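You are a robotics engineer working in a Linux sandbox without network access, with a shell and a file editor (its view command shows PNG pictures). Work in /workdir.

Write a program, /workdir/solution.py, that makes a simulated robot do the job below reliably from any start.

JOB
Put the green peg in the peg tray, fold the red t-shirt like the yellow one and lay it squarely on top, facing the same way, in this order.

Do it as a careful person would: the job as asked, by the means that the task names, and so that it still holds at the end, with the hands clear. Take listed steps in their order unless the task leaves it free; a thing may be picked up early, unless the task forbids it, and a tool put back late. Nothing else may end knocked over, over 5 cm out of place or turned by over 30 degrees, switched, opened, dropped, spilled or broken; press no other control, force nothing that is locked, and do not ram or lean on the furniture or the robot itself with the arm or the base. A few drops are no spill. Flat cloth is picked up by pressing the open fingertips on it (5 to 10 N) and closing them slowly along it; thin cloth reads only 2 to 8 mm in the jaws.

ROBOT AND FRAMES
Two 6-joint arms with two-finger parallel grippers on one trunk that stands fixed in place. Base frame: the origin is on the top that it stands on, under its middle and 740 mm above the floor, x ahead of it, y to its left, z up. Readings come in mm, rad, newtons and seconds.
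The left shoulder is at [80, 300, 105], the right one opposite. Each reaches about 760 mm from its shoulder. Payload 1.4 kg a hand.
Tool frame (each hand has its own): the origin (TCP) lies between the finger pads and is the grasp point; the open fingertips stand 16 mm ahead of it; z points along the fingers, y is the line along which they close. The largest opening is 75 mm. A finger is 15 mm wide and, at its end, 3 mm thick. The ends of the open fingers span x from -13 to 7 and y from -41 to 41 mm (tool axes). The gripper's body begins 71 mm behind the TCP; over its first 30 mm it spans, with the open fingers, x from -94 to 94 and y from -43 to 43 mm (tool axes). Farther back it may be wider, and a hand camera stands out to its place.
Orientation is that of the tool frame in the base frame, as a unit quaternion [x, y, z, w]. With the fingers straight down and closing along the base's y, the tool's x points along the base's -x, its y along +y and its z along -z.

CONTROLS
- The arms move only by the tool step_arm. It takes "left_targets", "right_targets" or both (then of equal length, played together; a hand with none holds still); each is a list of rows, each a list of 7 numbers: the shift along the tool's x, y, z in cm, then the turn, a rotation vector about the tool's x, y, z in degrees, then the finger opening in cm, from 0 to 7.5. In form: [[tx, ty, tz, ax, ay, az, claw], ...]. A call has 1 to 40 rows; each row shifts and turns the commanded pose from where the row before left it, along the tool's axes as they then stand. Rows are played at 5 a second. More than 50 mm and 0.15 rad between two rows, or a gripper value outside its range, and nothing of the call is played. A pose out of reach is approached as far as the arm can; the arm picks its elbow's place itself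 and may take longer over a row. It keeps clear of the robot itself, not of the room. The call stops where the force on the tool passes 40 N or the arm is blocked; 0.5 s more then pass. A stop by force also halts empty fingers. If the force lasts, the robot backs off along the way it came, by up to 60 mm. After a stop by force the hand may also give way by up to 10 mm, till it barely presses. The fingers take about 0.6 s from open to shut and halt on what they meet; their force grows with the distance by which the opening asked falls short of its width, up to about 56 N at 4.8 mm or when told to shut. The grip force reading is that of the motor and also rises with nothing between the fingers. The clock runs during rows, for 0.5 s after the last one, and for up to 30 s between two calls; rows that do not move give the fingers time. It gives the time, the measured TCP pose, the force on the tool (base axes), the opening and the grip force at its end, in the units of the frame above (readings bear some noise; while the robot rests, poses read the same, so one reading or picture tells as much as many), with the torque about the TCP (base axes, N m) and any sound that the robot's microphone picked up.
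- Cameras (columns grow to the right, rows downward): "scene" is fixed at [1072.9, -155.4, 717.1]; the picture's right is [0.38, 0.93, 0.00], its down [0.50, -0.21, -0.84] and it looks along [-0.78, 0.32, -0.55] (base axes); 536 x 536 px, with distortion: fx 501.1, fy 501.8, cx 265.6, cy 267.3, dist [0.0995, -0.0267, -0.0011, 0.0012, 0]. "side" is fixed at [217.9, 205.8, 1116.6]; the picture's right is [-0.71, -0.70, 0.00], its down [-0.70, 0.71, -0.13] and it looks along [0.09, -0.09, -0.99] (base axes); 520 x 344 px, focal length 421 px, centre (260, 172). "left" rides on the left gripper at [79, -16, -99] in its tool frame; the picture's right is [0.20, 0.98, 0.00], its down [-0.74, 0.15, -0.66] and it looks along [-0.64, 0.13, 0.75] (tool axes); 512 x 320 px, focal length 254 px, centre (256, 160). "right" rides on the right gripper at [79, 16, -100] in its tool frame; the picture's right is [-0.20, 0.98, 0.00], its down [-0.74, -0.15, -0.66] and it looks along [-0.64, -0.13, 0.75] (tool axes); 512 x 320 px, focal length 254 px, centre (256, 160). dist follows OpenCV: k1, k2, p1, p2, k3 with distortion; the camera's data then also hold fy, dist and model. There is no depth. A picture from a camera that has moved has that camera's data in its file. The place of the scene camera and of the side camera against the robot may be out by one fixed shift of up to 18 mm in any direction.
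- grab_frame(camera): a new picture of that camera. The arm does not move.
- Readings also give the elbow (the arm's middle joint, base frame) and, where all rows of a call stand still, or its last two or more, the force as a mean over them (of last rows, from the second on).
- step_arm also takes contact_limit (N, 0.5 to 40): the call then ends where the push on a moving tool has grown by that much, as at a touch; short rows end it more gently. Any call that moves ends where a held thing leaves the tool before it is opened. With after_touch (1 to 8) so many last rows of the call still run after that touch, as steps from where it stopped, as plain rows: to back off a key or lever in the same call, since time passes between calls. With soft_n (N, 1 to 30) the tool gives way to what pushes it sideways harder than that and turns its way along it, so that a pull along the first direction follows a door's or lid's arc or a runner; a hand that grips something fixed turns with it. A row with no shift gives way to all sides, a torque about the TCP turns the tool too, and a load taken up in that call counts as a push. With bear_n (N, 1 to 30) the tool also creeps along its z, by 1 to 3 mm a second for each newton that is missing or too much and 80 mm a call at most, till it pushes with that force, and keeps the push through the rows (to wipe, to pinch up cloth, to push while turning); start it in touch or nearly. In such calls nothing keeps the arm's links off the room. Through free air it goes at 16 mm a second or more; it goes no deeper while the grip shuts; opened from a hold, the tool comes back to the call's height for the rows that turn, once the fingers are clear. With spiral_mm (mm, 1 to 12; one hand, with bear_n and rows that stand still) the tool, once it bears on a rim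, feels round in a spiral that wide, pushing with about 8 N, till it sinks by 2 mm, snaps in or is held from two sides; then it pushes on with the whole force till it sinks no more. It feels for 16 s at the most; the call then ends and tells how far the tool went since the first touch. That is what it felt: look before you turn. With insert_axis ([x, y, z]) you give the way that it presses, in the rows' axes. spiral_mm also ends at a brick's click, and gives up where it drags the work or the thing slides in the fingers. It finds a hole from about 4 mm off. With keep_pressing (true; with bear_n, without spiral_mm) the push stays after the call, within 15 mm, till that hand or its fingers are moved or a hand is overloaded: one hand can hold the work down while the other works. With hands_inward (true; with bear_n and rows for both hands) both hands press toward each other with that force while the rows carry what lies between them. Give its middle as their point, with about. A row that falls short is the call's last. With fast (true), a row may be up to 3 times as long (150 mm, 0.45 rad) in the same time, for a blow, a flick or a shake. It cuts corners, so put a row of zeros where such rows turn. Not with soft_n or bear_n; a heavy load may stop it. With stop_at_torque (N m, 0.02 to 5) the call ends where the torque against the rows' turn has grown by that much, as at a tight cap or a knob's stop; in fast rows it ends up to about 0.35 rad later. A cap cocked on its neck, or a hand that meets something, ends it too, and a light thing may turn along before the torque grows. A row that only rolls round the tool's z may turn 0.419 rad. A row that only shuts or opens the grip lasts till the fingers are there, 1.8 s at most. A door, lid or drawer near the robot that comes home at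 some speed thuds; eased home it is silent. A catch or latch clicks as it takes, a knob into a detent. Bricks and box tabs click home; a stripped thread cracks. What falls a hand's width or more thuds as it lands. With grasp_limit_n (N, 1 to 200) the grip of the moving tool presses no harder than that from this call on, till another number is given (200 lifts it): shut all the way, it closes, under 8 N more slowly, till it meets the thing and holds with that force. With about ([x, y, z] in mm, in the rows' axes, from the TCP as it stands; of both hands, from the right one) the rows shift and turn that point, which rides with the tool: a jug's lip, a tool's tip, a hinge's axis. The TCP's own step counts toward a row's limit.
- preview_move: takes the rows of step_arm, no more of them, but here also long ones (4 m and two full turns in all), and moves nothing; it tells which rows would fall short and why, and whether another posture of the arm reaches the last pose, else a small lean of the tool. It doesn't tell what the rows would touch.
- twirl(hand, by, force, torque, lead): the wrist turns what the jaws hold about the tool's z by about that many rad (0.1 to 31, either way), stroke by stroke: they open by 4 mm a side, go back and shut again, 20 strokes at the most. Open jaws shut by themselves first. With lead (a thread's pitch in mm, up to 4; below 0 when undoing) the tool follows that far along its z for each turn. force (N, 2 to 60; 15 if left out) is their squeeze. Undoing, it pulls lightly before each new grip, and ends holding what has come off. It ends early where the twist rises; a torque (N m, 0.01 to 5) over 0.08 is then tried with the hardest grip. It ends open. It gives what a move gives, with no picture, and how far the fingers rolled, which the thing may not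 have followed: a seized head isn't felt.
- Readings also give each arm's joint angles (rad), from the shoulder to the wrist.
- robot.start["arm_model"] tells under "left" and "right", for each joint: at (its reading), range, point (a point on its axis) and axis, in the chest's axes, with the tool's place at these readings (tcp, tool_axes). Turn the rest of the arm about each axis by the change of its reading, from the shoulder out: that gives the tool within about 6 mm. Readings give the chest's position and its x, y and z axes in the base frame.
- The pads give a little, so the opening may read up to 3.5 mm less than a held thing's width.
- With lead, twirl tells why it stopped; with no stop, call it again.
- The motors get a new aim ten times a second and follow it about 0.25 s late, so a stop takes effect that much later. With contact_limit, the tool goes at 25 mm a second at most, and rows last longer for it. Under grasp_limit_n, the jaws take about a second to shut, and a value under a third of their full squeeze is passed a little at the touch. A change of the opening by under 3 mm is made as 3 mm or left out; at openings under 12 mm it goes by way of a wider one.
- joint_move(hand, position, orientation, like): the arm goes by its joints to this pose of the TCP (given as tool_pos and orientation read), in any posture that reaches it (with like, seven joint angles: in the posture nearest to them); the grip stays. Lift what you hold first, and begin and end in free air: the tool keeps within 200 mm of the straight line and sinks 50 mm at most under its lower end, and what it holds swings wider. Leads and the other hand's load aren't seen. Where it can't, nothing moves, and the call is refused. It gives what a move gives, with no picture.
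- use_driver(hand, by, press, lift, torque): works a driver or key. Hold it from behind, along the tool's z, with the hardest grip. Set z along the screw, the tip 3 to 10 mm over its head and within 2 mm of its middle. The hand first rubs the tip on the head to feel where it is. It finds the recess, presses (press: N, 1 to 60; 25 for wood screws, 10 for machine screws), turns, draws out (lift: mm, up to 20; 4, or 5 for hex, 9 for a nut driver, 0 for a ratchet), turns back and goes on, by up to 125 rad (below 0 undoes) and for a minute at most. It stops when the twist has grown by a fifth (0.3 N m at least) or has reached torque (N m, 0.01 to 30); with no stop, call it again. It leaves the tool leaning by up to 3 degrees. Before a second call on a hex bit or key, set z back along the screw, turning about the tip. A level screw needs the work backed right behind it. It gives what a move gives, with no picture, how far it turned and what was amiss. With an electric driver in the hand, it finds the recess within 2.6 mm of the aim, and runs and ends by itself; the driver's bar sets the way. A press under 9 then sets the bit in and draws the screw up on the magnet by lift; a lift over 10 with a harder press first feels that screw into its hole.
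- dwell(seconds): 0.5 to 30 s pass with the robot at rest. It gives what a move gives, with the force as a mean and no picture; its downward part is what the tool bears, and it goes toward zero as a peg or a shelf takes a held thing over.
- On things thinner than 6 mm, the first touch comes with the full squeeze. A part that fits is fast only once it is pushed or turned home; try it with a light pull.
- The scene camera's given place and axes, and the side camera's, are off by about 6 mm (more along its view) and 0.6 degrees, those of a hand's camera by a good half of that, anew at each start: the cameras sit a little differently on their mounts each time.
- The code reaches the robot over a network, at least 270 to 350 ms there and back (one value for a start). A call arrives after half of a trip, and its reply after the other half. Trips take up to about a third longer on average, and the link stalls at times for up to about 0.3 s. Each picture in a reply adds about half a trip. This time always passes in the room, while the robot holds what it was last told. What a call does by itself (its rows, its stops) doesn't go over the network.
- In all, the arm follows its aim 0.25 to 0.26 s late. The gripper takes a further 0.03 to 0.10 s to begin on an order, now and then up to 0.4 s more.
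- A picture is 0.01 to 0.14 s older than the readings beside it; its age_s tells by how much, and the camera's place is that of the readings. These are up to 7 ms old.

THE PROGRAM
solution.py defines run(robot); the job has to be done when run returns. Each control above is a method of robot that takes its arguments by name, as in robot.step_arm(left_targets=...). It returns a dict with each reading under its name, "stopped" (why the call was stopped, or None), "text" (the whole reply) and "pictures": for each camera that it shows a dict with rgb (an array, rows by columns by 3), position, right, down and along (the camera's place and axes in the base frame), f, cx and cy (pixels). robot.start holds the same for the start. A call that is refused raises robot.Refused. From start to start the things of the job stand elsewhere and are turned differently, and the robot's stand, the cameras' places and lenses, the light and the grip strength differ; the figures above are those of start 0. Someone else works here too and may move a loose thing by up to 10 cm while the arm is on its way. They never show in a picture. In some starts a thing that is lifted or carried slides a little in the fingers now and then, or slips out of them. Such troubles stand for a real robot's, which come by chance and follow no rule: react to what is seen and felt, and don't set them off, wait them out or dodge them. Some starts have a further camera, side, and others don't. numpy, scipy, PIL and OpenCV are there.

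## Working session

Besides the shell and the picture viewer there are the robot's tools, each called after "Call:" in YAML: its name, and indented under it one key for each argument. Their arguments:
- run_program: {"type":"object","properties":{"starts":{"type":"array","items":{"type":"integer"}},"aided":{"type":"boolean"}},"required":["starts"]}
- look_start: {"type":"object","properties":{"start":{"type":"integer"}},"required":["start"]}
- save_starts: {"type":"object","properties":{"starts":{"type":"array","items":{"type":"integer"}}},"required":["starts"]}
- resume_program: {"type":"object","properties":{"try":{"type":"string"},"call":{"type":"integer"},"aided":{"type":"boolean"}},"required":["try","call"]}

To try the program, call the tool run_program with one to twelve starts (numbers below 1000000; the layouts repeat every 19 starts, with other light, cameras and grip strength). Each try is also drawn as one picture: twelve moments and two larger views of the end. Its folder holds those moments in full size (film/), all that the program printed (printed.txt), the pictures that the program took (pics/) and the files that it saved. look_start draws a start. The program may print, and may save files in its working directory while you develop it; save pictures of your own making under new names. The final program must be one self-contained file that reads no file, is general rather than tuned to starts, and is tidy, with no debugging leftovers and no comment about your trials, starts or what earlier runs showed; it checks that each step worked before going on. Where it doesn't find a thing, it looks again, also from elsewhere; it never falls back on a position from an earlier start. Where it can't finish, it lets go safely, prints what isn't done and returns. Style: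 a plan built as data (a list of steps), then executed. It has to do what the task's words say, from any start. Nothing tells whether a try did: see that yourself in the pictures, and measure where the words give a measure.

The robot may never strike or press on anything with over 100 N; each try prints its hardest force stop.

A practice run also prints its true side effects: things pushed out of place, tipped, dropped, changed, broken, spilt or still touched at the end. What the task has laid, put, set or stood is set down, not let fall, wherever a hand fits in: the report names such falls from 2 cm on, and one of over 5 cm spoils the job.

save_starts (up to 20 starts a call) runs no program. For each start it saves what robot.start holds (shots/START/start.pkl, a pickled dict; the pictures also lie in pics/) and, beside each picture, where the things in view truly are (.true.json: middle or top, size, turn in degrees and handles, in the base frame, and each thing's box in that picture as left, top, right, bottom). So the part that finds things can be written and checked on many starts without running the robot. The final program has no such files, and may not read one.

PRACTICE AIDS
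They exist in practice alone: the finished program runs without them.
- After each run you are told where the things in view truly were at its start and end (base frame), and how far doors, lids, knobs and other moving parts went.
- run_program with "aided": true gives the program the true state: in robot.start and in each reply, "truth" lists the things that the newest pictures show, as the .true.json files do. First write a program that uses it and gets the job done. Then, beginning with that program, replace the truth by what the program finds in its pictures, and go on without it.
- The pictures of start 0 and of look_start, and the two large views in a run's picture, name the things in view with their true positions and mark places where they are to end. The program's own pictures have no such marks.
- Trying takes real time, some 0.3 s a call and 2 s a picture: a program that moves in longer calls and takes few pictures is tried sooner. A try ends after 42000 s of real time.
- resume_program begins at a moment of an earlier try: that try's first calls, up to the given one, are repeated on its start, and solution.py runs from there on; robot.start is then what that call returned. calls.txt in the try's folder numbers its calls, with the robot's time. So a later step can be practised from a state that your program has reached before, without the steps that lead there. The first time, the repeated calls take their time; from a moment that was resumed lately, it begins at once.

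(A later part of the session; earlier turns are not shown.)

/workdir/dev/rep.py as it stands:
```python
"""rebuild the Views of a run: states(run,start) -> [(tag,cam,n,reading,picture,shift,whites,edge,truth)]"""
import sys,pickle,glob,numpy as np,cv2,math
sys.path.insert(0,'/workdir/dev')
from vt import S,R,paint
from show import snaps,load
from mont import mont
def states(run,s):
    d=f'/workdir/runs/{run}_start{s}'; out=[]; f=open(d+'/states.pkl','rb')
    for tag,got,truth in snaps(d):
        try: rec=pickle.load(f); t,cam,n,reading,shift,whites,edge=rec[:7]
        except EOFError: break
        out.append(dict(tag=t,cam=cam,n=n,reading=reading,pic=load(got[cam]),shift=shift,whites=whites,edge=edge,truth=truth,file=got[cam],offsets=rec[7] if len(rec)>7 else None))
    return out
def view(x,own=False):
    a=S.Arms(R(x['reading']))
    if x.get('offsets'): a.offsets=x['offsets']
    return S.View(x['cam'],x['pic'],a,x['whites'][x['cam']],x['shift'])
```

```bash
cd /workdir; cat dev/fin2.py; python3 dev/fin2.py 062
```

```text
"""python3 dev/fin2.py RUN [starts]: unaided runs; packet (after laying, at the end) against the yellow seen before laying"""
import sys,os,pickle; sys.path.insert(0,'/workdir/dev')
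from rep import *
run=sys.argv[1]; only=sys.argv[2:]; ims=[]
base=pickle.load(open('/workdir/shots/0/start.pkl','rb')); arms=S.Arms(R(base)); arms.posture=lambda hands=S.HANDS: S.PARKED
def fmap(v,c,z): return v.map([c],z)
def fit(field,z):
    field=field.copy(); field[S.GRID[...,1]>-20]=np.minimum(field[S.GRID[...,1]>-20],0)
    o=S.blobs(field,6000); c,a=o[0].mean(0),math.pi/2
    for step,reach in ((4,70),(1,8)): c,a,_=S.fit_shape(field,S.FOLDED,c,a+np.radians(step*np.arange(-7,8)),reach,200)
    return c,a
def crop(v,c,a,z=55,k=1.3):
    up=S.toward(a); rt=-S.left_of(up); Y,X=np.meshgrid(np.arange(150,-150,-1/k),np.arange(-130,130,1/k),indexing='ij')
    im=cv2.remap(v.picture['rgb'][:,:,::-1].copy(),v.pixels(c*S.FLAT+X[...,None]*rt+Y[...,None]*up+z*S.UP),None,cv2.INTER_CUBIC)
    return np.uint8(np.clip(im*(170/max(1,np.percentile(im,80))),0,255)),lambda x,y:(int((x+130)*k),int((150-y)*k))
for d in sorted(glob.glob(f'/workdir/runs/{run}_start*'),key=lambda d:int(d.split('start')[1])):
    s=d.split('start')[1]
    if only and s not in only: continue
    fs=sorted(glob.glob(d+'/pics/*.png')); cam=os.environ.get('CAM') or fs[-1].split('_')[-1][:-4]
    hand=max(i for i,f in enumerate(fs) if f.endswith('right.png'))
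    V=lambda f:S.View(cam,load(f),arms)
    pre=V([f for f in fs[:hand] if f.endswith(cam+'.png')][-1]); after=[f for f in fs[hand:] if f.endswith(cam+'.png')]; lay=V(after[0]); end=V(after[-1])
    c,a=fit(fmap(pre,'yellow',39),39); up=S.toward(a); rt=-S.left_of(up)
    o=S.blobs(fmap(lay,'red',52)*(S.GRID[...,1]<0),8000)[0]; x,y=(o-c)@rt,(o-c)@up
    E=lambda p,m:(np.median(p[m&(p<0)]),np.median(p[m&(p>0)]))
    xs,ys=E(x,abs(y)<70),E(y,abs(x)<60); n,cl=lay.collar(c*S.FLAT+(ys[1]-2)*up+60*S.UP,up,36); n=n+c
    print(f'{s:>4} {cam:5} pics {len(fs)} edges L R B T (+ = outside the yellow 176x216): {-xs[0]-88:+4.0f} {xs[1]-88:+4.0f} {-ys[0]-108:+4.0f} {ys[1]-108:+4.0f}  extremes {-x.min()-88:+4.0f} {x.max()-88:+4.0f} {-y.min()-108:+4.0f} {y.max()-108:+4.0f}  size {np.ptp(x):.0f} {np.ptp(y):.0f} collar {(n-c)@rt:+3.0f} {(n-c)@up:+4.0f} {cl:.2f} yaw {math.degrees(a):.0f}')
    im,px=crop(lay,c,a); cv2.rectangle(im,px(-88,108),px(88,-108),(0,255,255),1); cv2.putText(im,s,(5,15),0,0.55,(0,255,255),1); ims.append(im)
    try: c2,a2=fit(fmap(end,'red',55),55)
    except IndexError: c2,a2=c,a
    im,px=crop(end,c2,a2); cv2.putText(im,s+' end',(5,15),0,0.55,(0,255,255),1); ims.append(im)
for k in range(0,len(ims),12): cv2.imwrite(f'/workdir/dev/o{k//12}.png',mont(ims[k:k+12],4))
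 599 side  pics 47 edges L R B T (+ = outside the yellow 176x216):   +6   +1   +7   -1  extremes  +14   +7  +14   +5  size 197 235 collar -10   -0 0.52 yaw 82
 600 side  pics 53 edges L R B T (+ = outside the yellow 176x216):  +10   -1   -8  +10  extremes  +11   +0   -3  +15  size 187 228 collar  -8   +0 0.47 yaw 98
 601 side  pics 47 edges L R B T (+ = outside the yellow 176x216):   -5  +12   -3   +7  extremes   +3  +14   +0  +11  size 193 227 collar  +6   +0 0.44 yaw 94
 602 side  pics 43 edges L R B T (+ = outside the yellow 176x216):   +2   +5   +6   -4  extremes   +4   +7   +7   +3  size 187 226 collar  -6   +0 0.40 yaw 89
 603 side  pics 49 edges L R B T (+ = outside the yellow 176x216):  +18   -6  +15   -2  extremes  +20   -1  +23   +2  size 195 241 collar  -4   +0 0.65 yaw 95
 604 side  pics 52 edges L R B T (+ = outside the yellow 176x216):   -5  +16   -1   +5  extremes   -3  +19   +1   +7  size 191 223 collar  +0   +0 0.56 yaw 94
 605 side  pics 43 edges L R B T (+ = outside the yellow 176x216):  +20   -4   +2   +9  extremes  +24   +4  +12  +16  size 204 244 collar  -4   -0 0.78 yaw 90
 606 side  pics 60 edges L R B T (+ = outside the yellow 176x216):   +8   +2   -4  +10  extremes  +12   +6   -0  +16  size 194 232 collar  +2   +0 0.34 yaw 88
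 607 side  pics 41 edges L R B T (+ = outside the yellow 176x216):   -8  +10   +1   +5  extremes   -0  +19   +8  +13  size 194 236 collar  +2   +0 0.68 yaw 91
 608 side  pics 45 edges L R B T (+ = outside the yellow 176x216):  +12   +0   -2   +9  extremes  +14   +2   +4  +16  size 191 235 collar  +6   +0 0.59 yaw 92
 609 side  pics 49 edges L R B T (+ = outside the yellow 176x216):   +0   +7   +2   +5  extremes   +2  +10   +7  +13  size 187 236 collar  -4   -0 0.54 yaw 94
 610 side  pics 51 edges L R B T (+ = outside the yellow 176x216):   +2  +10  -12  +14  extremes   +4  +14   -5  +17  size 194 228 collar  -4   -0 0.30 yaw 102
```

View /workdir/dev/o0.png

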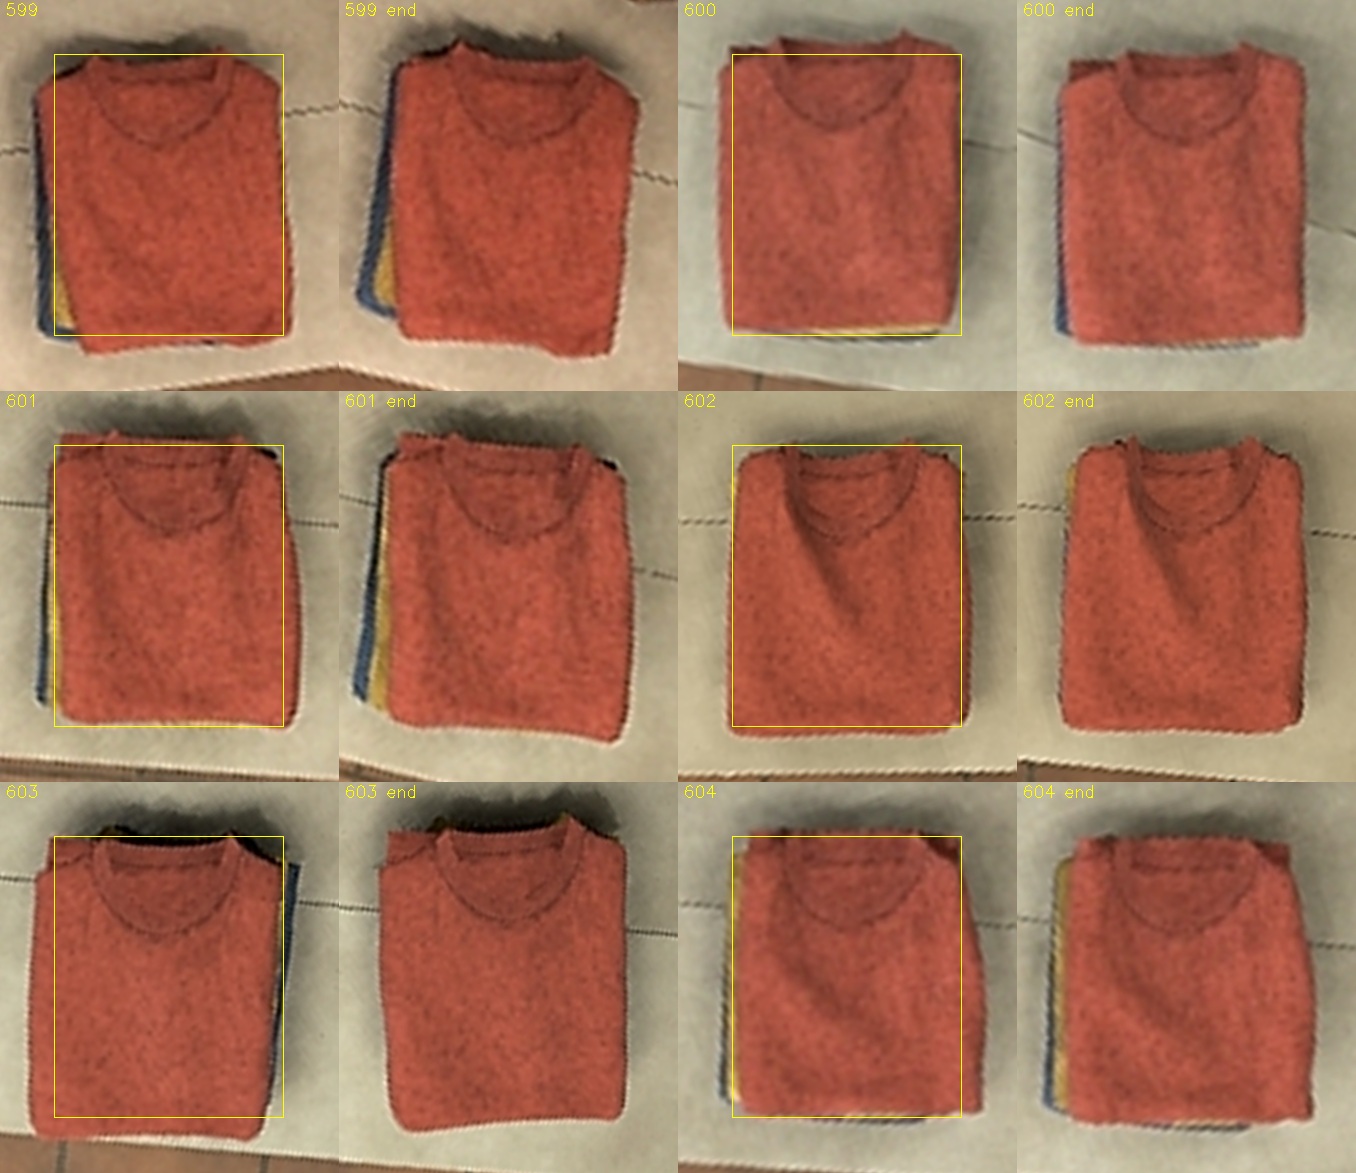

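View /workdir/dev/o1.png

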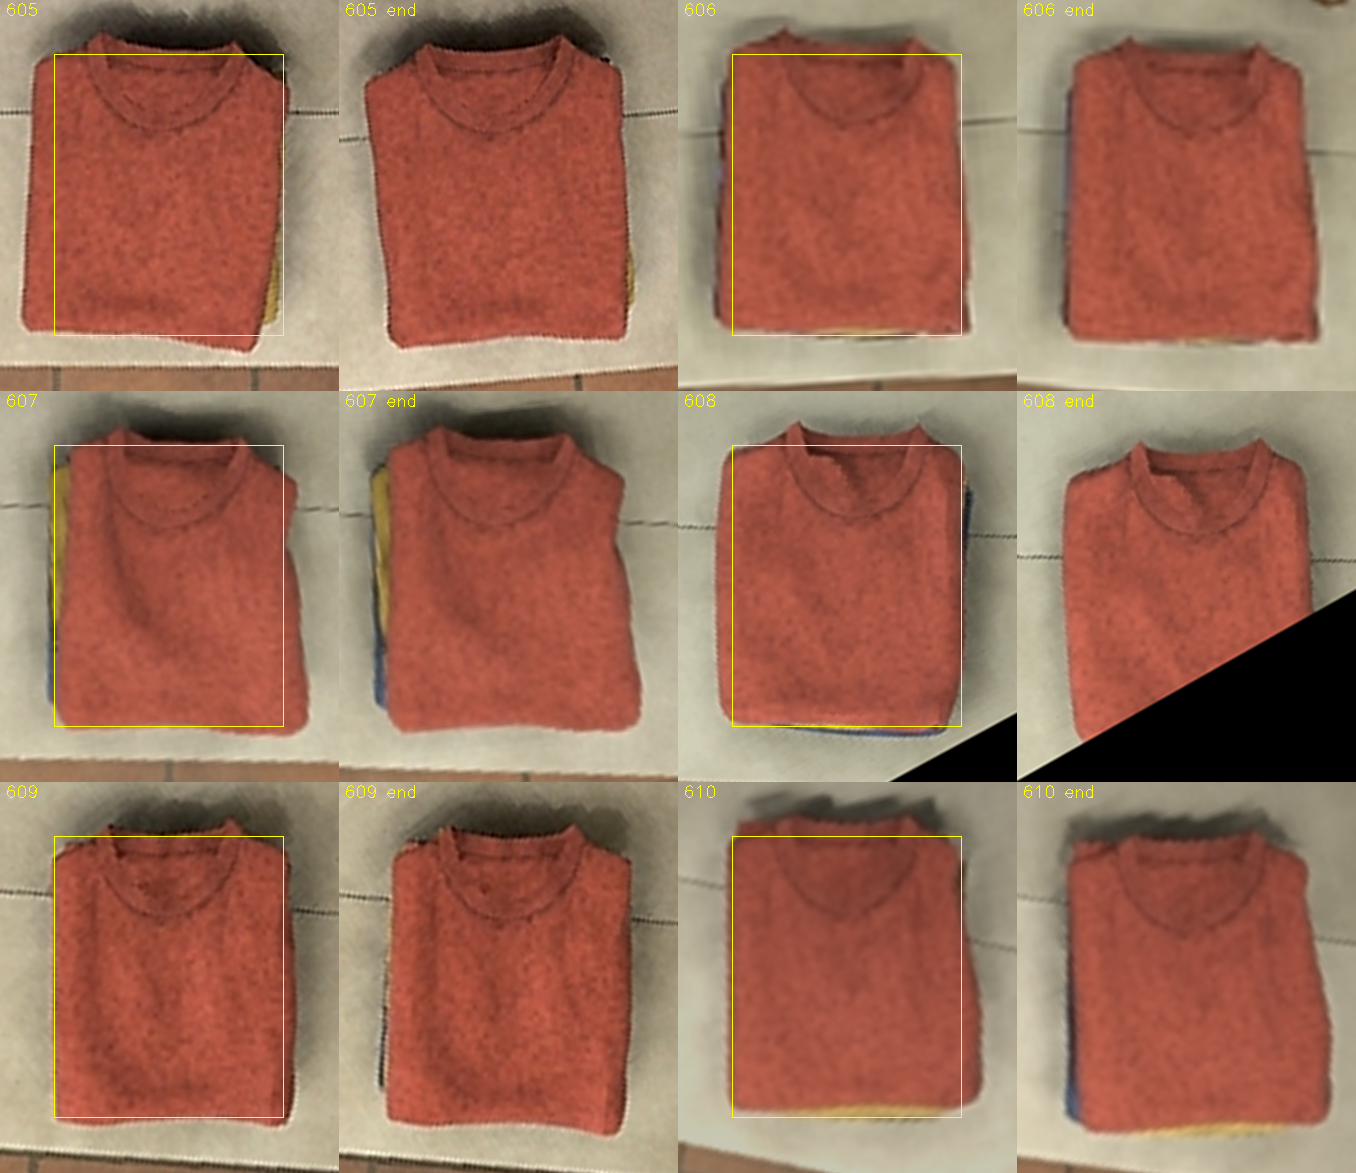

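```bash
cd /workdir; cmp solution.py dev/solution_062.py
```

```text
(no output)
```

Call:
run_program:
  starts: [611,612,613,614,615,616,617,618,619,620,621,622]

```text
start 611: the program ran to its end; ended at 274 s after 131 calls; force stops 0; side effects: none; picture: runs/063_start611/film.png
truly, at the start (base frame, mm): green peg middle [315.0, -24.0, 8.0], turned 12.0 degrees; peg tray top [390.0, 568.0, 5.0], turned 9.0 degrees; red t-shirt middle [294.0, 173.0, 26.0], its own corners (two of the hem, then the upper outer ends) [[281.0, 187.0, 1.0], [284.0, 121.0, 1.0], [287.0, 78.0, 5.0], [270.0, 269.0, 1.0]], the middle of its top edge [241.0, 71.0, 1.0], 24% lying open; peg tray middle [390.0, 568.0, 15.0], turned 9.0 degrees; folded yellow t-shirt middle [660.0, 421.0, 31.0], turned 41.0 degrees; folded blue t-shirt middle [661.0, 420.0, 10.0], turned 39.0 degrees; blue peg middle [391.0, 590.0, 13.0], turned 12.0 degrees
truly, at the end (base frame, mm): green peg middle [385.0, 556.0, 13.0], turned 7.0 degrees; peg tray top [390.0, 568.0, 5.0], turned 9.0 degrees; red t-shirt middle [655.0, 427.0, 53.0], its own corners (two of the hem, then the upper outer ends) [[581.0, 459.0, 43.0], [580.0, 514.0, 43.0], [623.0, 420.0, 52.0], [659.0, 465.0, 43.0]], the middle of its top edge [553.0, 479.0, 45.0], 29% lying open; blue peg middle [391.0, 590.0, 13.0], turned 12.0 degrees; peg tray middle [390.0, 568.0, 15.0], turned 9.0 degrees
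Done.

start 612: the program ran to its end; ended at 260 s after 118 calls; force stops 0; side effects: none; picture: runs/063_start612/film.png
truly, at the start (base frame, mm): green peg middle [235.0, -58.0, 8.0], turned 9.0 degrees; peg tray top [349.0, 503.0, 5.0], turned 50.0 degrees; red t-shirt middle [322.0, 81.0, 26.0], its own corners (two of the hem, then the upper outer ends) [[316.0, 99.0, 1.0], [296.0, 35.0, 1.0], [283.0, -5.0, 5.0], [333.0, 179.0, 1.0]], the middle of its top edge [237.0, 4.0, 1.0], 24% lying open; peg tray middle [349.0, 503.0, 15.0], turned 50.0 degrees; folded yellow t-shirt middle [615.0, 364.0, 31.0], turned 46.0 degrees; folded blue t-shirt middle [614.0, 361.0, 10.0], turned 43.0 degrees; blue peg middle [336.0, 521.0, 13.0], turned 53.0 degrees
truly, at the end (base frame, mm): green peg middle [355.0, 491.0, 13.0], turned 49.0 degrees; peg tray top [349.0, 503.0, 5.0], turned 50.0 degrees; red t-shirt middle [616.0, 340.0, 54.0], its own corners (two of the hem, then the upper outer ends) [[536.0, 382.0, 43.0], [562.0, 411.0, 43.0], [557.0, 337.0, 56.0], [629.0, 377.0, 42.0]], the middle of its top edge [533.0, 418.0, 44.0], 29% lying open; blue peg middle [336.0, 521.0, 13.0], turned 53.0 degrees; peg tray middle [349.0, 503.0, 15.0], turned 50.0 degrees
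Done.

start 613: the program ran to its end; ended at 261 s after 110 calls; force stops 0; side effects: none; picture: runs/063_start613/film.png
truly, at the start (base frame, mm): green peg middle [181.0, -95.0, 8.0], turned 174.0 degrees; peg tray top [321.0, 423.0, 5.0], turned 76.0 degrees; red t-shirt middle [230.0, 71.0, 26.0], its own corners (two of the hem, then the upper outer ends) [[219.0, 87.0, 1.0], [213.0, 20.0, 1.0], [210.0, -22.0, 5.0], [219.0, 169.0, 1.0]], the middle of its top edge [163.0, -23.0, 1.0], 24% lying open; folded yellow t-shirt middle [541.0, 309.0, 31.0], turned 52.0 degrees; folded blue t-shirt middle [536.0, 304.0, 10.0], turned 50.0 degrees; peg tray middle [321.0, 423.0, 15.0], turned 76.0 degrees; blue peg middle [301.0, 433.0, 13.0], turned 79.0 degrees
truly, at the end (base frame, mm): green peg middle [324.0, 420.0, 13.0], turned -104.0 degrees; peg tray top [321.0, 423.0, 5.0], turned 76.0 degrees; red t-shirt middle [555.0, 298.0, 52.0], its own corners (two of the hem, then the upper outer ends) [[456.0, 335.0, 43.0], [488.0, 382.0, 43.0], [479.0, 305.0, 45.0], [579.0, 298.0, 43.0]], the middle of its top edge [479.0, 380.0, 51.0], 29% lying open; blue peg middle [301.0, 433.0, 13.0], turned 79.0 degrees; peg tray middle [321.0, 423.0, 15.0], turned 76.0 degrees
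Done.

start 614: the program ran to its end; ended at 317 s after 136 calls; force stops 0; side effects: none; picture: runs/063_start614/film.png
truly, at the start (base frame, mm): green peg middle [191.0, -144.0, 8.0], turned 41.0 degrees; peg tray top [422.0, 605.0, 5.0], turned 17.0 degrees; red t-shirt middle [394.0, 234.0, 26.0], its own corners (two of the hem, then the upper outer ends) [[389.0, 253.0, 1.0], [361.0, 192.0, 1.0], [344.0, 153.0, 5.0], [416.0, 331.0, 1.0]], the middle of its top edge [300.0, 168.0, 1.0], 24% lying open; folded yellow t-shirt middle [658.0, 424.0, 31.0], turned 53.0 degrees; folded blue t-shirt middle [652.0, 419.0, 10.0], turned 50.0 degrees; peg tray middle [422.0, 605.0, 15.0], turned 17.0 degrees; blue peg middle [420.0, 627.0, 13.0], turned 20.0 degrees
truly, at the end (base frame, mm): green peg middle [421.0, 600.0, 13.0], turned -162.0 degrees; peg tray top [422.0, 605.0, 5.0], turned 17.0 degrees; red t-shirt middle [663.0, 421.0, 53.0], its own corners (two of the hem, then the upper outer ends) [[595.0, 461.0, 44.0], [585.0, 508.0, 43.0], [623.0, 413.0, 54.0], [665.0, 451.0, 43.0]], the middle of its top edge [560.0, 465.0, 45.0], 29% lying open; blue peg middle [420.0, 629.0, 13.0], turned 20.0 degrees; peg tray middle [422.0, 605.0, 15.0], turned 17.0 degrees
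Done.

start 615: the program ran to its end; ended at 279 s after 127 calls; force stops 0; side effects: none; picture: runs/063_start615/film.png
truly, at the start (base frame, mm): green peg middle [225.0, 153.0, 8.0], turned -87.0 degrees; peg tray top [386.0, 538.0, 5.0], turned 30.0 degrees; red t-shirt middle [406.0, 141.0, 26.0], its own corners (two of the hem, then the upper outer ends) [[400.0, 159.0, 1.0], [377.0, 96.0, 1.0], [363.0, 56.0, 5.0], [420.0, 239.0, 1.0]], the middle of its top edge [317.0, 67.0, 1.0], 24% lying open; peg tray middle [386.0, 538.0, 15.0], turned 30.0 degrees; blue peg middle [379.0, 560.0, 13.0], turned 33.0 degrees; folded yellow t-shirt middle [691.0, 381.0, 31.0], turned 52.0 degrees; folded blue t-shirt middle [685.0, 376.0, 10.0], turned 50.0 degrees
truly, at the end (base frame, mm): green peg middle [380.0, 530.0, 13.0], turned 33.0 degrees; peg tray top [386.0, 538.0, 5.0], turned 30.0 degrees; red t-shirt middle [680.0, 366.0, 52.0], its own corners (two of the hem, then the upper outer ends) [[575.0, 403.0, 43.0], [623.0, 431.0, 45.0], [645.0, 339.0, 52.0], [663.0, 414.0, 43.0]], the middle of its top edge [597.0, 434.0, 62.0], 28% lying open; blue peg middle [378.0, 561.0, 13.0], turned 32.0 degrees; peg tray middle [386.0, 538.0, 15.0], turned 30.0 degrees
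Done.

start 616: the program ran to its end; ended at 291 s after 129 calls; force stops 0; side effects: none; picture: runs/063_start616/film.png
truly, at the start (base frame, mm): green peg middle [117.0, 15.0, 8.0], turned 165.0 degrees; peg tray top [410.0, 508.0, 5.0], turned 29.0 degrees; red t-shirt middle [405.0, 144.0, 26.0], its own corners (two of the hem, then the upper outer ends) [[401.0, 162.0, 1.0], [372.0, 102.0, 1.0], [355.0, 63.0, 5.0], [429.0, 240.0, 1.0]], the middle of its top edge [310.0, 79.0, 1.0], 24% lying open; peg tray middle [410.0, 508.0, 15.0], turned 29.0 degrees; blue peg middle [404.0, 530.0, 13.0], turned 32.0 degrees; folded yellow t-shirt middle [672.0, 448.0, 31.0], turned 46.0 degrees; folded blue t-shirt middle [671.0, 445.0, 10.0], turned 43.0 degrees
truly, at the end (base frame, mm): green peg middle [413.0, 497.0, 13.0], turned -151.0 degrees; peg tray top [410.0, 508.0, 5.0], turned 29.0 degrees; red t-shirt middle [657.0, 447.0, 54.0], its own corners (two of the hem, then the upper outer ends) [[570.0, 466.0, 43.0], [566.0, 491.0, 43.0], [606.0, 423.0, 52.0], [669.0, 486.0, 47.0]], the middle of its top edge [552.0, 496.0, 48.0], 27% lying open; blue peg middle [404.0, 530.0, 13.0], turned 32.0 degrees; peg tray middle [410.0, 508.0, 15.0], turned 29.0 degrees
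Done.

start 617: the program ran to its end; ended at 282 s after 125 calls; force stops 0; side effects: none; picture: runs/063_start617/film.png
truly, at the start (base frame, mm): green peg middle [317.0, -69.0, 8.0], turned -4.0 degrees; peg tray top [485.0, 485.0, 5.0], turned 32.0 degrees; red t-shirt middle [353.0, 203.0, 26.0], its own corners (two of the hem, then the upper outer ends) [[342.0, 218.0, 1.0], [336.0, 152.0, 1.0], [334.0, 110.0, 5.0], [341.0, 301.0, 1.0]], the middle of its top edge [287.0, 109.0, 1.0], 24% lying open; peg tray middle [485.0, 485.0, 15.0], turned 32.0 degrees; blue peg middle [477.0, 506.0, 13.0], turned 35.0 degrees; folded yellow t-shirt middle [676.0, 366.0, 31.0], turned 45.0 degrees; folded blue t-shirt middle [675.0, 363.0, 10.0], turned 43.0 degrees
truly, at the end (base frame, mm): green peg middle [491.0, 468.0, 13.0], turned 34.0 degrees; peg tray top [486.0, 484.0, 5.0], turned 32.0 degrees; red t-shirt middle [681.0, 340.0, 54.0], its own corners (two of the hem, then the upper outer ends) [[596.0, 384.0, 43.0], [609.0, 408.0, 43.0], [644.0, 305.0, 53.0], [680.0, 385.0, 43.0]], the middle of its top edge [593.0, 397.0, 51.0], 26% lying open; blue peg middle [478.0, 505.0, 13.0], turned 36.0 degrees; peg tray middle [486.0, 484.0, 15.0], turned 32.0 degrees
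Done.

start 618: the program ran to its end; ended at 255 s after 108 calls; force stops 0; side effects: none; picture: runs/063_start618/film.png
truly, at the start (base frame, mm): green peg middle [196.0, -209.0, 8.0], turned 64.0 degrees; peg tray top [485.0, 513.0, 5.0], turned 62.0 degrees; red t-shirt middle [347.0, 131.0, 26.0], its own corners (two of the hem, then the upper outer ends) [[336.0, 147.0, 1.0], [332.0, 80.0, 1.0], [330.0, 38.0, 5.0], [334.0, 229.0, 1.0]], the middle of its top edge [283.0, 36.0, 1.0], 24% lying open; folded yellow t-shirt middle [562.0, 252.0, 31.0], turned 49.0 degrees; folded blue t-shirt middle [558.0, 249.0, 10.0], turned 47.0 degrees; peg tray middle [485.0, 513.0, 15.0], turned 62.0 degrees; blue peg middle [468.0, 528.0, 13.0], turned 65.0 degrees
truly, at the end (base frame, mm): green peg middle [493.0, 509.0, 13.0], turned -118.0 degrees; peg tray top [485.0, 513.0, 5.0], turned 62.0 degrees; red t-shirt middle [568.0, 253.0, 53.0], its own corners (two of the hem, then the upper outer ends) [[504.0, 320.0, 43.0], [518.0, 348.0, 43.0], [539.0, 252.0, 53.0], [574.0, 311.0, 43.0]], the middle of its top edge [487.0, 325.0, 65.0], 27% lying open; blue peg middle [468.0, 528.0, 13.0], turned 65.0 degrees; peg tray middle [485.0, 513.0, 15.0], turned 62.0 degrees
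Done.

start 619: the program ran to its end; ended at 293 s after 131 calls; force stops 0; side effects: none; picture: runs/063_start619/film.png
truly, at the start (base frame, mm): green peg middle [171.0, 18.0, 8.0], turned -142.0 degrees; peg tray top [388.0, 495.0, 5.0], turned 28.0 degrees; red t-shirt middle [348.0, 209.0, 26.0], its own corners (two of the hem, then the upper outer ends) [[343.0, 227.0, 1.0], [314.0, 167.0, 1.0], [296.0, 129.0, 5.0], [373.0, 304.0, 1.0]], the middle of its top edge [252.0, 145.0, 1.0], 24% lying open; peg tray middle [388.0, 495.0, 15.0], turned 28.0 degrees; blue peg middle [382.0, 516.0, 13.0], turned 31.0 degrees; folded yellow t-shirt middle [666.0, 438.0, 31.0], turned 51.0 degrees; folded blue t-shirt middle [661.0, 433.0, 10.0], turned 49.0 degrees
truly, at the end (base frame, mm): green peg middle [385.0, 488.0, 13.0], turned 27.0 degrees; peg tray top [388.0, 495.0, 5.0], turned 28.0 degrees; red t-shirt middle [650.0, 439.0, 53.0], its own corners (two of the hem, then the upper outer ends) [[547.0, 460.0, 43.0], [557.0, 490.0, 43.0], [601.0, 418.0, 55.0], [648.0, 484.0, 43.0]], the middle of its top edge [555.0, 488.0, 50.0], 28% lying open; blue peg middle [381.0, 518.0, 13.0], turned 30.0 degrees; peg tray middle [388.0, 495.0, 15.0], turned 28.0 degrees
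Done.

start 620: the program ran to its end; ended at 253 s after 117 calls; force stops 0; side effects: none; picture: runs/063_start620/film.png
truly, at the start (base frame, mm): green peg middle [165.0, 81.0, 8.0], turned -24.0 degrees; peg tray top [386.0, 547.0, 5.0], turned 71.0 degrees; red t-shirt middle [341.0, 133.0, 26.0], its own corners (two of the hem, then the upper outer ends) [[329.0, 149.0, 1.0], [327.0, 82.0, 1.0], [326.0, 40.0, 5.0], [324.0, 231.0, 1.0]], the middle of its top edge [279.0, 36.0, 1.0], 24% lying open; folded yellow t-shirt middle [608.0, 310.0, 31.0], turned 43.0 degrees; folded blue t-shirt middle [608.0, 308.0, 10.0], turned 41.0 degrees; peg tray middle [386.0, 547.0, 15.0], turned 71.0 degrees; blue peg middle [367.0, 559.0, 13.0], turned 74.0 degrees
truly, at the end (base frame, mm): green peg middle [398.0, 547.0, 13.0], turned 74.0 degrees; peg tray top [386.0, 547.0, 5.0], turned 71.0 degrees; red t-shirt middle [601.0, 303.0, 54.0], its own corners (two of the hem, then the upper outer ends) [[538.0, 359.0, 43.0], [550.0, 393.0, 43.0], [559.0, 301.0, 54.0], [605.0, 341.0, 42.0]], the middle of its top edge [502.0, 368.0, 50.0], 28% lying open; blue peg middle [367.0, 559.0, 13.0], turned 74.0 degrees; peg tray middle [386.0, 547.0, 15.0], turned 71.0 degrees
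Done.

start 621: the program ran to its end; ended at 257 s after 111 calls; force stops 0; side effects: none; picture: runs/063_start621/film.png
truly, at the start (base frame, mm): green peg middle [273.0, -64.0, 8.0], turned 25.0 degrees; peg tray top [355.0, 448.0, 5.0], turned 84.0 degrees; red t-shirt middle [330.0, 196.0, 26.0], its own corners (two of the hem, then the upper outer ends) [[318.0, 211.0, 1.0], [320.0, 144.0, 1.0], [323.0, 102.0, 5.0], [306.0, 292.0, 1.0]], the middle of its top edge [276.0, 95.0, 1.0], 24% lying open; folded yellow t-shirt middle [559.0, 319.0, 31.0], turned 43.0 degrees; peg tray middle [355.0, 448.0, 15.0], turned 84.0 degrees; folded blue t-shirt middle [559.0, 318.0, 10.0], turned 41.0 degrees; blue peg middle [334.0, 455.0, 13.0], turned 87.0 degrees
truly, at the end (base frame, mm): green peg middle [366.0, 446.0, 13.0], turned 84.0 degrees; peg tray top [355.0, 448.0, 5.0], turned 84.0 degrees; red t-shirt middle [551.0, 304.0, 54.0], its own corners (two of the hem, then the upper outer ends) [[483.0, 369.0, 43.0], [506.0, 395.0, 44.0], [498.0, 294.0, 52.0], [570.0, 345.0, 43.0]], the middle of its top edge [472.0, 379.0, 53.0], 27% lying open; blue peg middle [334.0, 455.0, 13.0], turned 87.0 degrees; peg tray middle [355.0, 448.0, 15.0], turned 84.0 degrees
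Done.

start 622: the program ran to its end; ended at 320 s after 150 calls; force stops 0; side effects: none; picture: runs/063_start622/film.png
truly, at the start (base frame, mm): green peg middle [156.0, -32.0, 8.0], turned -65.0 degrees; peg tray top [375.0, 478.0, 5.0], turned 38.0 degrees; red t-shirt middle [390.0, 152.0, 26.0], its own corners (two of the hem, then the upper outer ends) [[387.0, 170.0, 1.0], [355.0, 111.0, 1.0], [336.0, 74.0, 5.0], [419.0, 246.0, 1.0]], the middle of its top edge [293.0, 91.0, 1.0], 24% lying open; peg tray middle [375.0, 478.0, 15.0], turned 38.0 degrees; blue peg middle [365.0, 498.0, 13.0], turned 41.0 degrees; folded yellow t-shirt middle [643.0, 351.0, 31.0], turned 48.0 degrees; folded blue t-shirt middle [640.0, 348.0, 10.0], turned 45.0 degrees
truly, at the end (base frame, mm): green peg middle [370.0, 478.0, 13.0], turned 38.0 degrees; peg tray top [375.0, 478.0, 5.0], turned 38.0 degrees; red t-shirt middle [624.0, 368.0, 53.0], its own corners (two of the hem, then the upper outer ends) [[501.0, 403.0, 37.0], [539.0, 412.0, 43.0], [593.0, 331.0, 51.0], [629.0, 404.0, 42.0]], the middle of its top edge [532.0, 424.0, 58.0], 28% lying open; blue peg middle [362.0, 504.0, 13.0], turned 38.0 degrees; peg tray middle [375.0, 478.0, 15.0], turned 38.0 degrees
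Not done: fold its sides and lay it squarely on the pile (the t-shirt lies neither halved on the table nor squarely on the pile).
```

```bash
cd /workdir; python3 dev/fin2.py 063
```

```text
 611 side  pics 53 edges L R B T (+ = outside the yellow 176x216):   +1  +15   +8   +1  extremes   +2  +18  +13   +4  size 196 233 collar  +6   -0 0.50 yaw 98
 612 side  pics 47 edges L R B T (+ = outside the yellow 176x216):  +14   -0   +8   +1  extremes  +18   +6  +12   +8  size 200 236 collar  +0   +0 0.57 yaw 87
 613 side  pics 43 edges L R B T (+ = outside the yellow 176x216):  +12   +8   +2   -4  extremes  +16  +12  +10  +11  size 204 237 collar  +2   +0 0.80 yaw 91
 614 side  pics 54 edges L R B T (+ = outside the yellow 176x216):   -1  +15  +11   -5  extremes   +1  +17  +18   +3  size 194 238 collar  +2   -0 0.49 yaw 102
 615 side  pics 51 edges L R B T (+ = outside the yellow 176x216):  +11   +1   +1   -0  extremes  +13   +3   +5   +6  size 192 227 collar  -2   +0 0.38 yaw 103
 616 side  pics 53 edges L R B T (+ = outside the yellow 176x216):   +3   +2   +9   -4  extremes   +4   +5  +14   +4  size 185 234 collar  +8   -0 0.25 yaw 93
 617 side  pics 51 edges L R B T (+ = outside the yellow 176x216):   +1   +1   +0   -4  extremes   +4   +9   +1  +10  size 189 228 collar -12   +0 0.35 yaw 98
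 618 side  pics 41 edges L R B T (+ = outside the yellow 176x216):   +0  +12   +0   +1  extremes   +2  +14   +2   +8  size 192 226 collar  -2   -0 0.50 yaw 90
 619 side  pics 53 edges L R B T (+ = outside the yellow 176x216):   +6   +4   -1   +5  extremes   +7   +7   +4   +8  size 190 227 collar  +4   -0 0.35 yaw 103
 620 side  pics 47 edges L R B T (+ = outside the yellow 176x216):   +8   +5  +13   +1  extremes   +9   +8  +16   +3  size 193 235 collar  -6   +0 0.48 yaw 93
 621 side  pics 43 edges L R B T (+ = outside the yellow 176x216):  +10   -2   +7   -2  extremes  +12   -0   +9   +5  size 188 230 collar  -4   +0 0.39 yaw 89
 622 side  pics 64 edges L R B T (+ = outside the yellow 176x216):   -2  +11  -10  +12  extremes   -1  +13   -5  +18  size 188 229 collar  +6   +0 0.18 yaw 106
```

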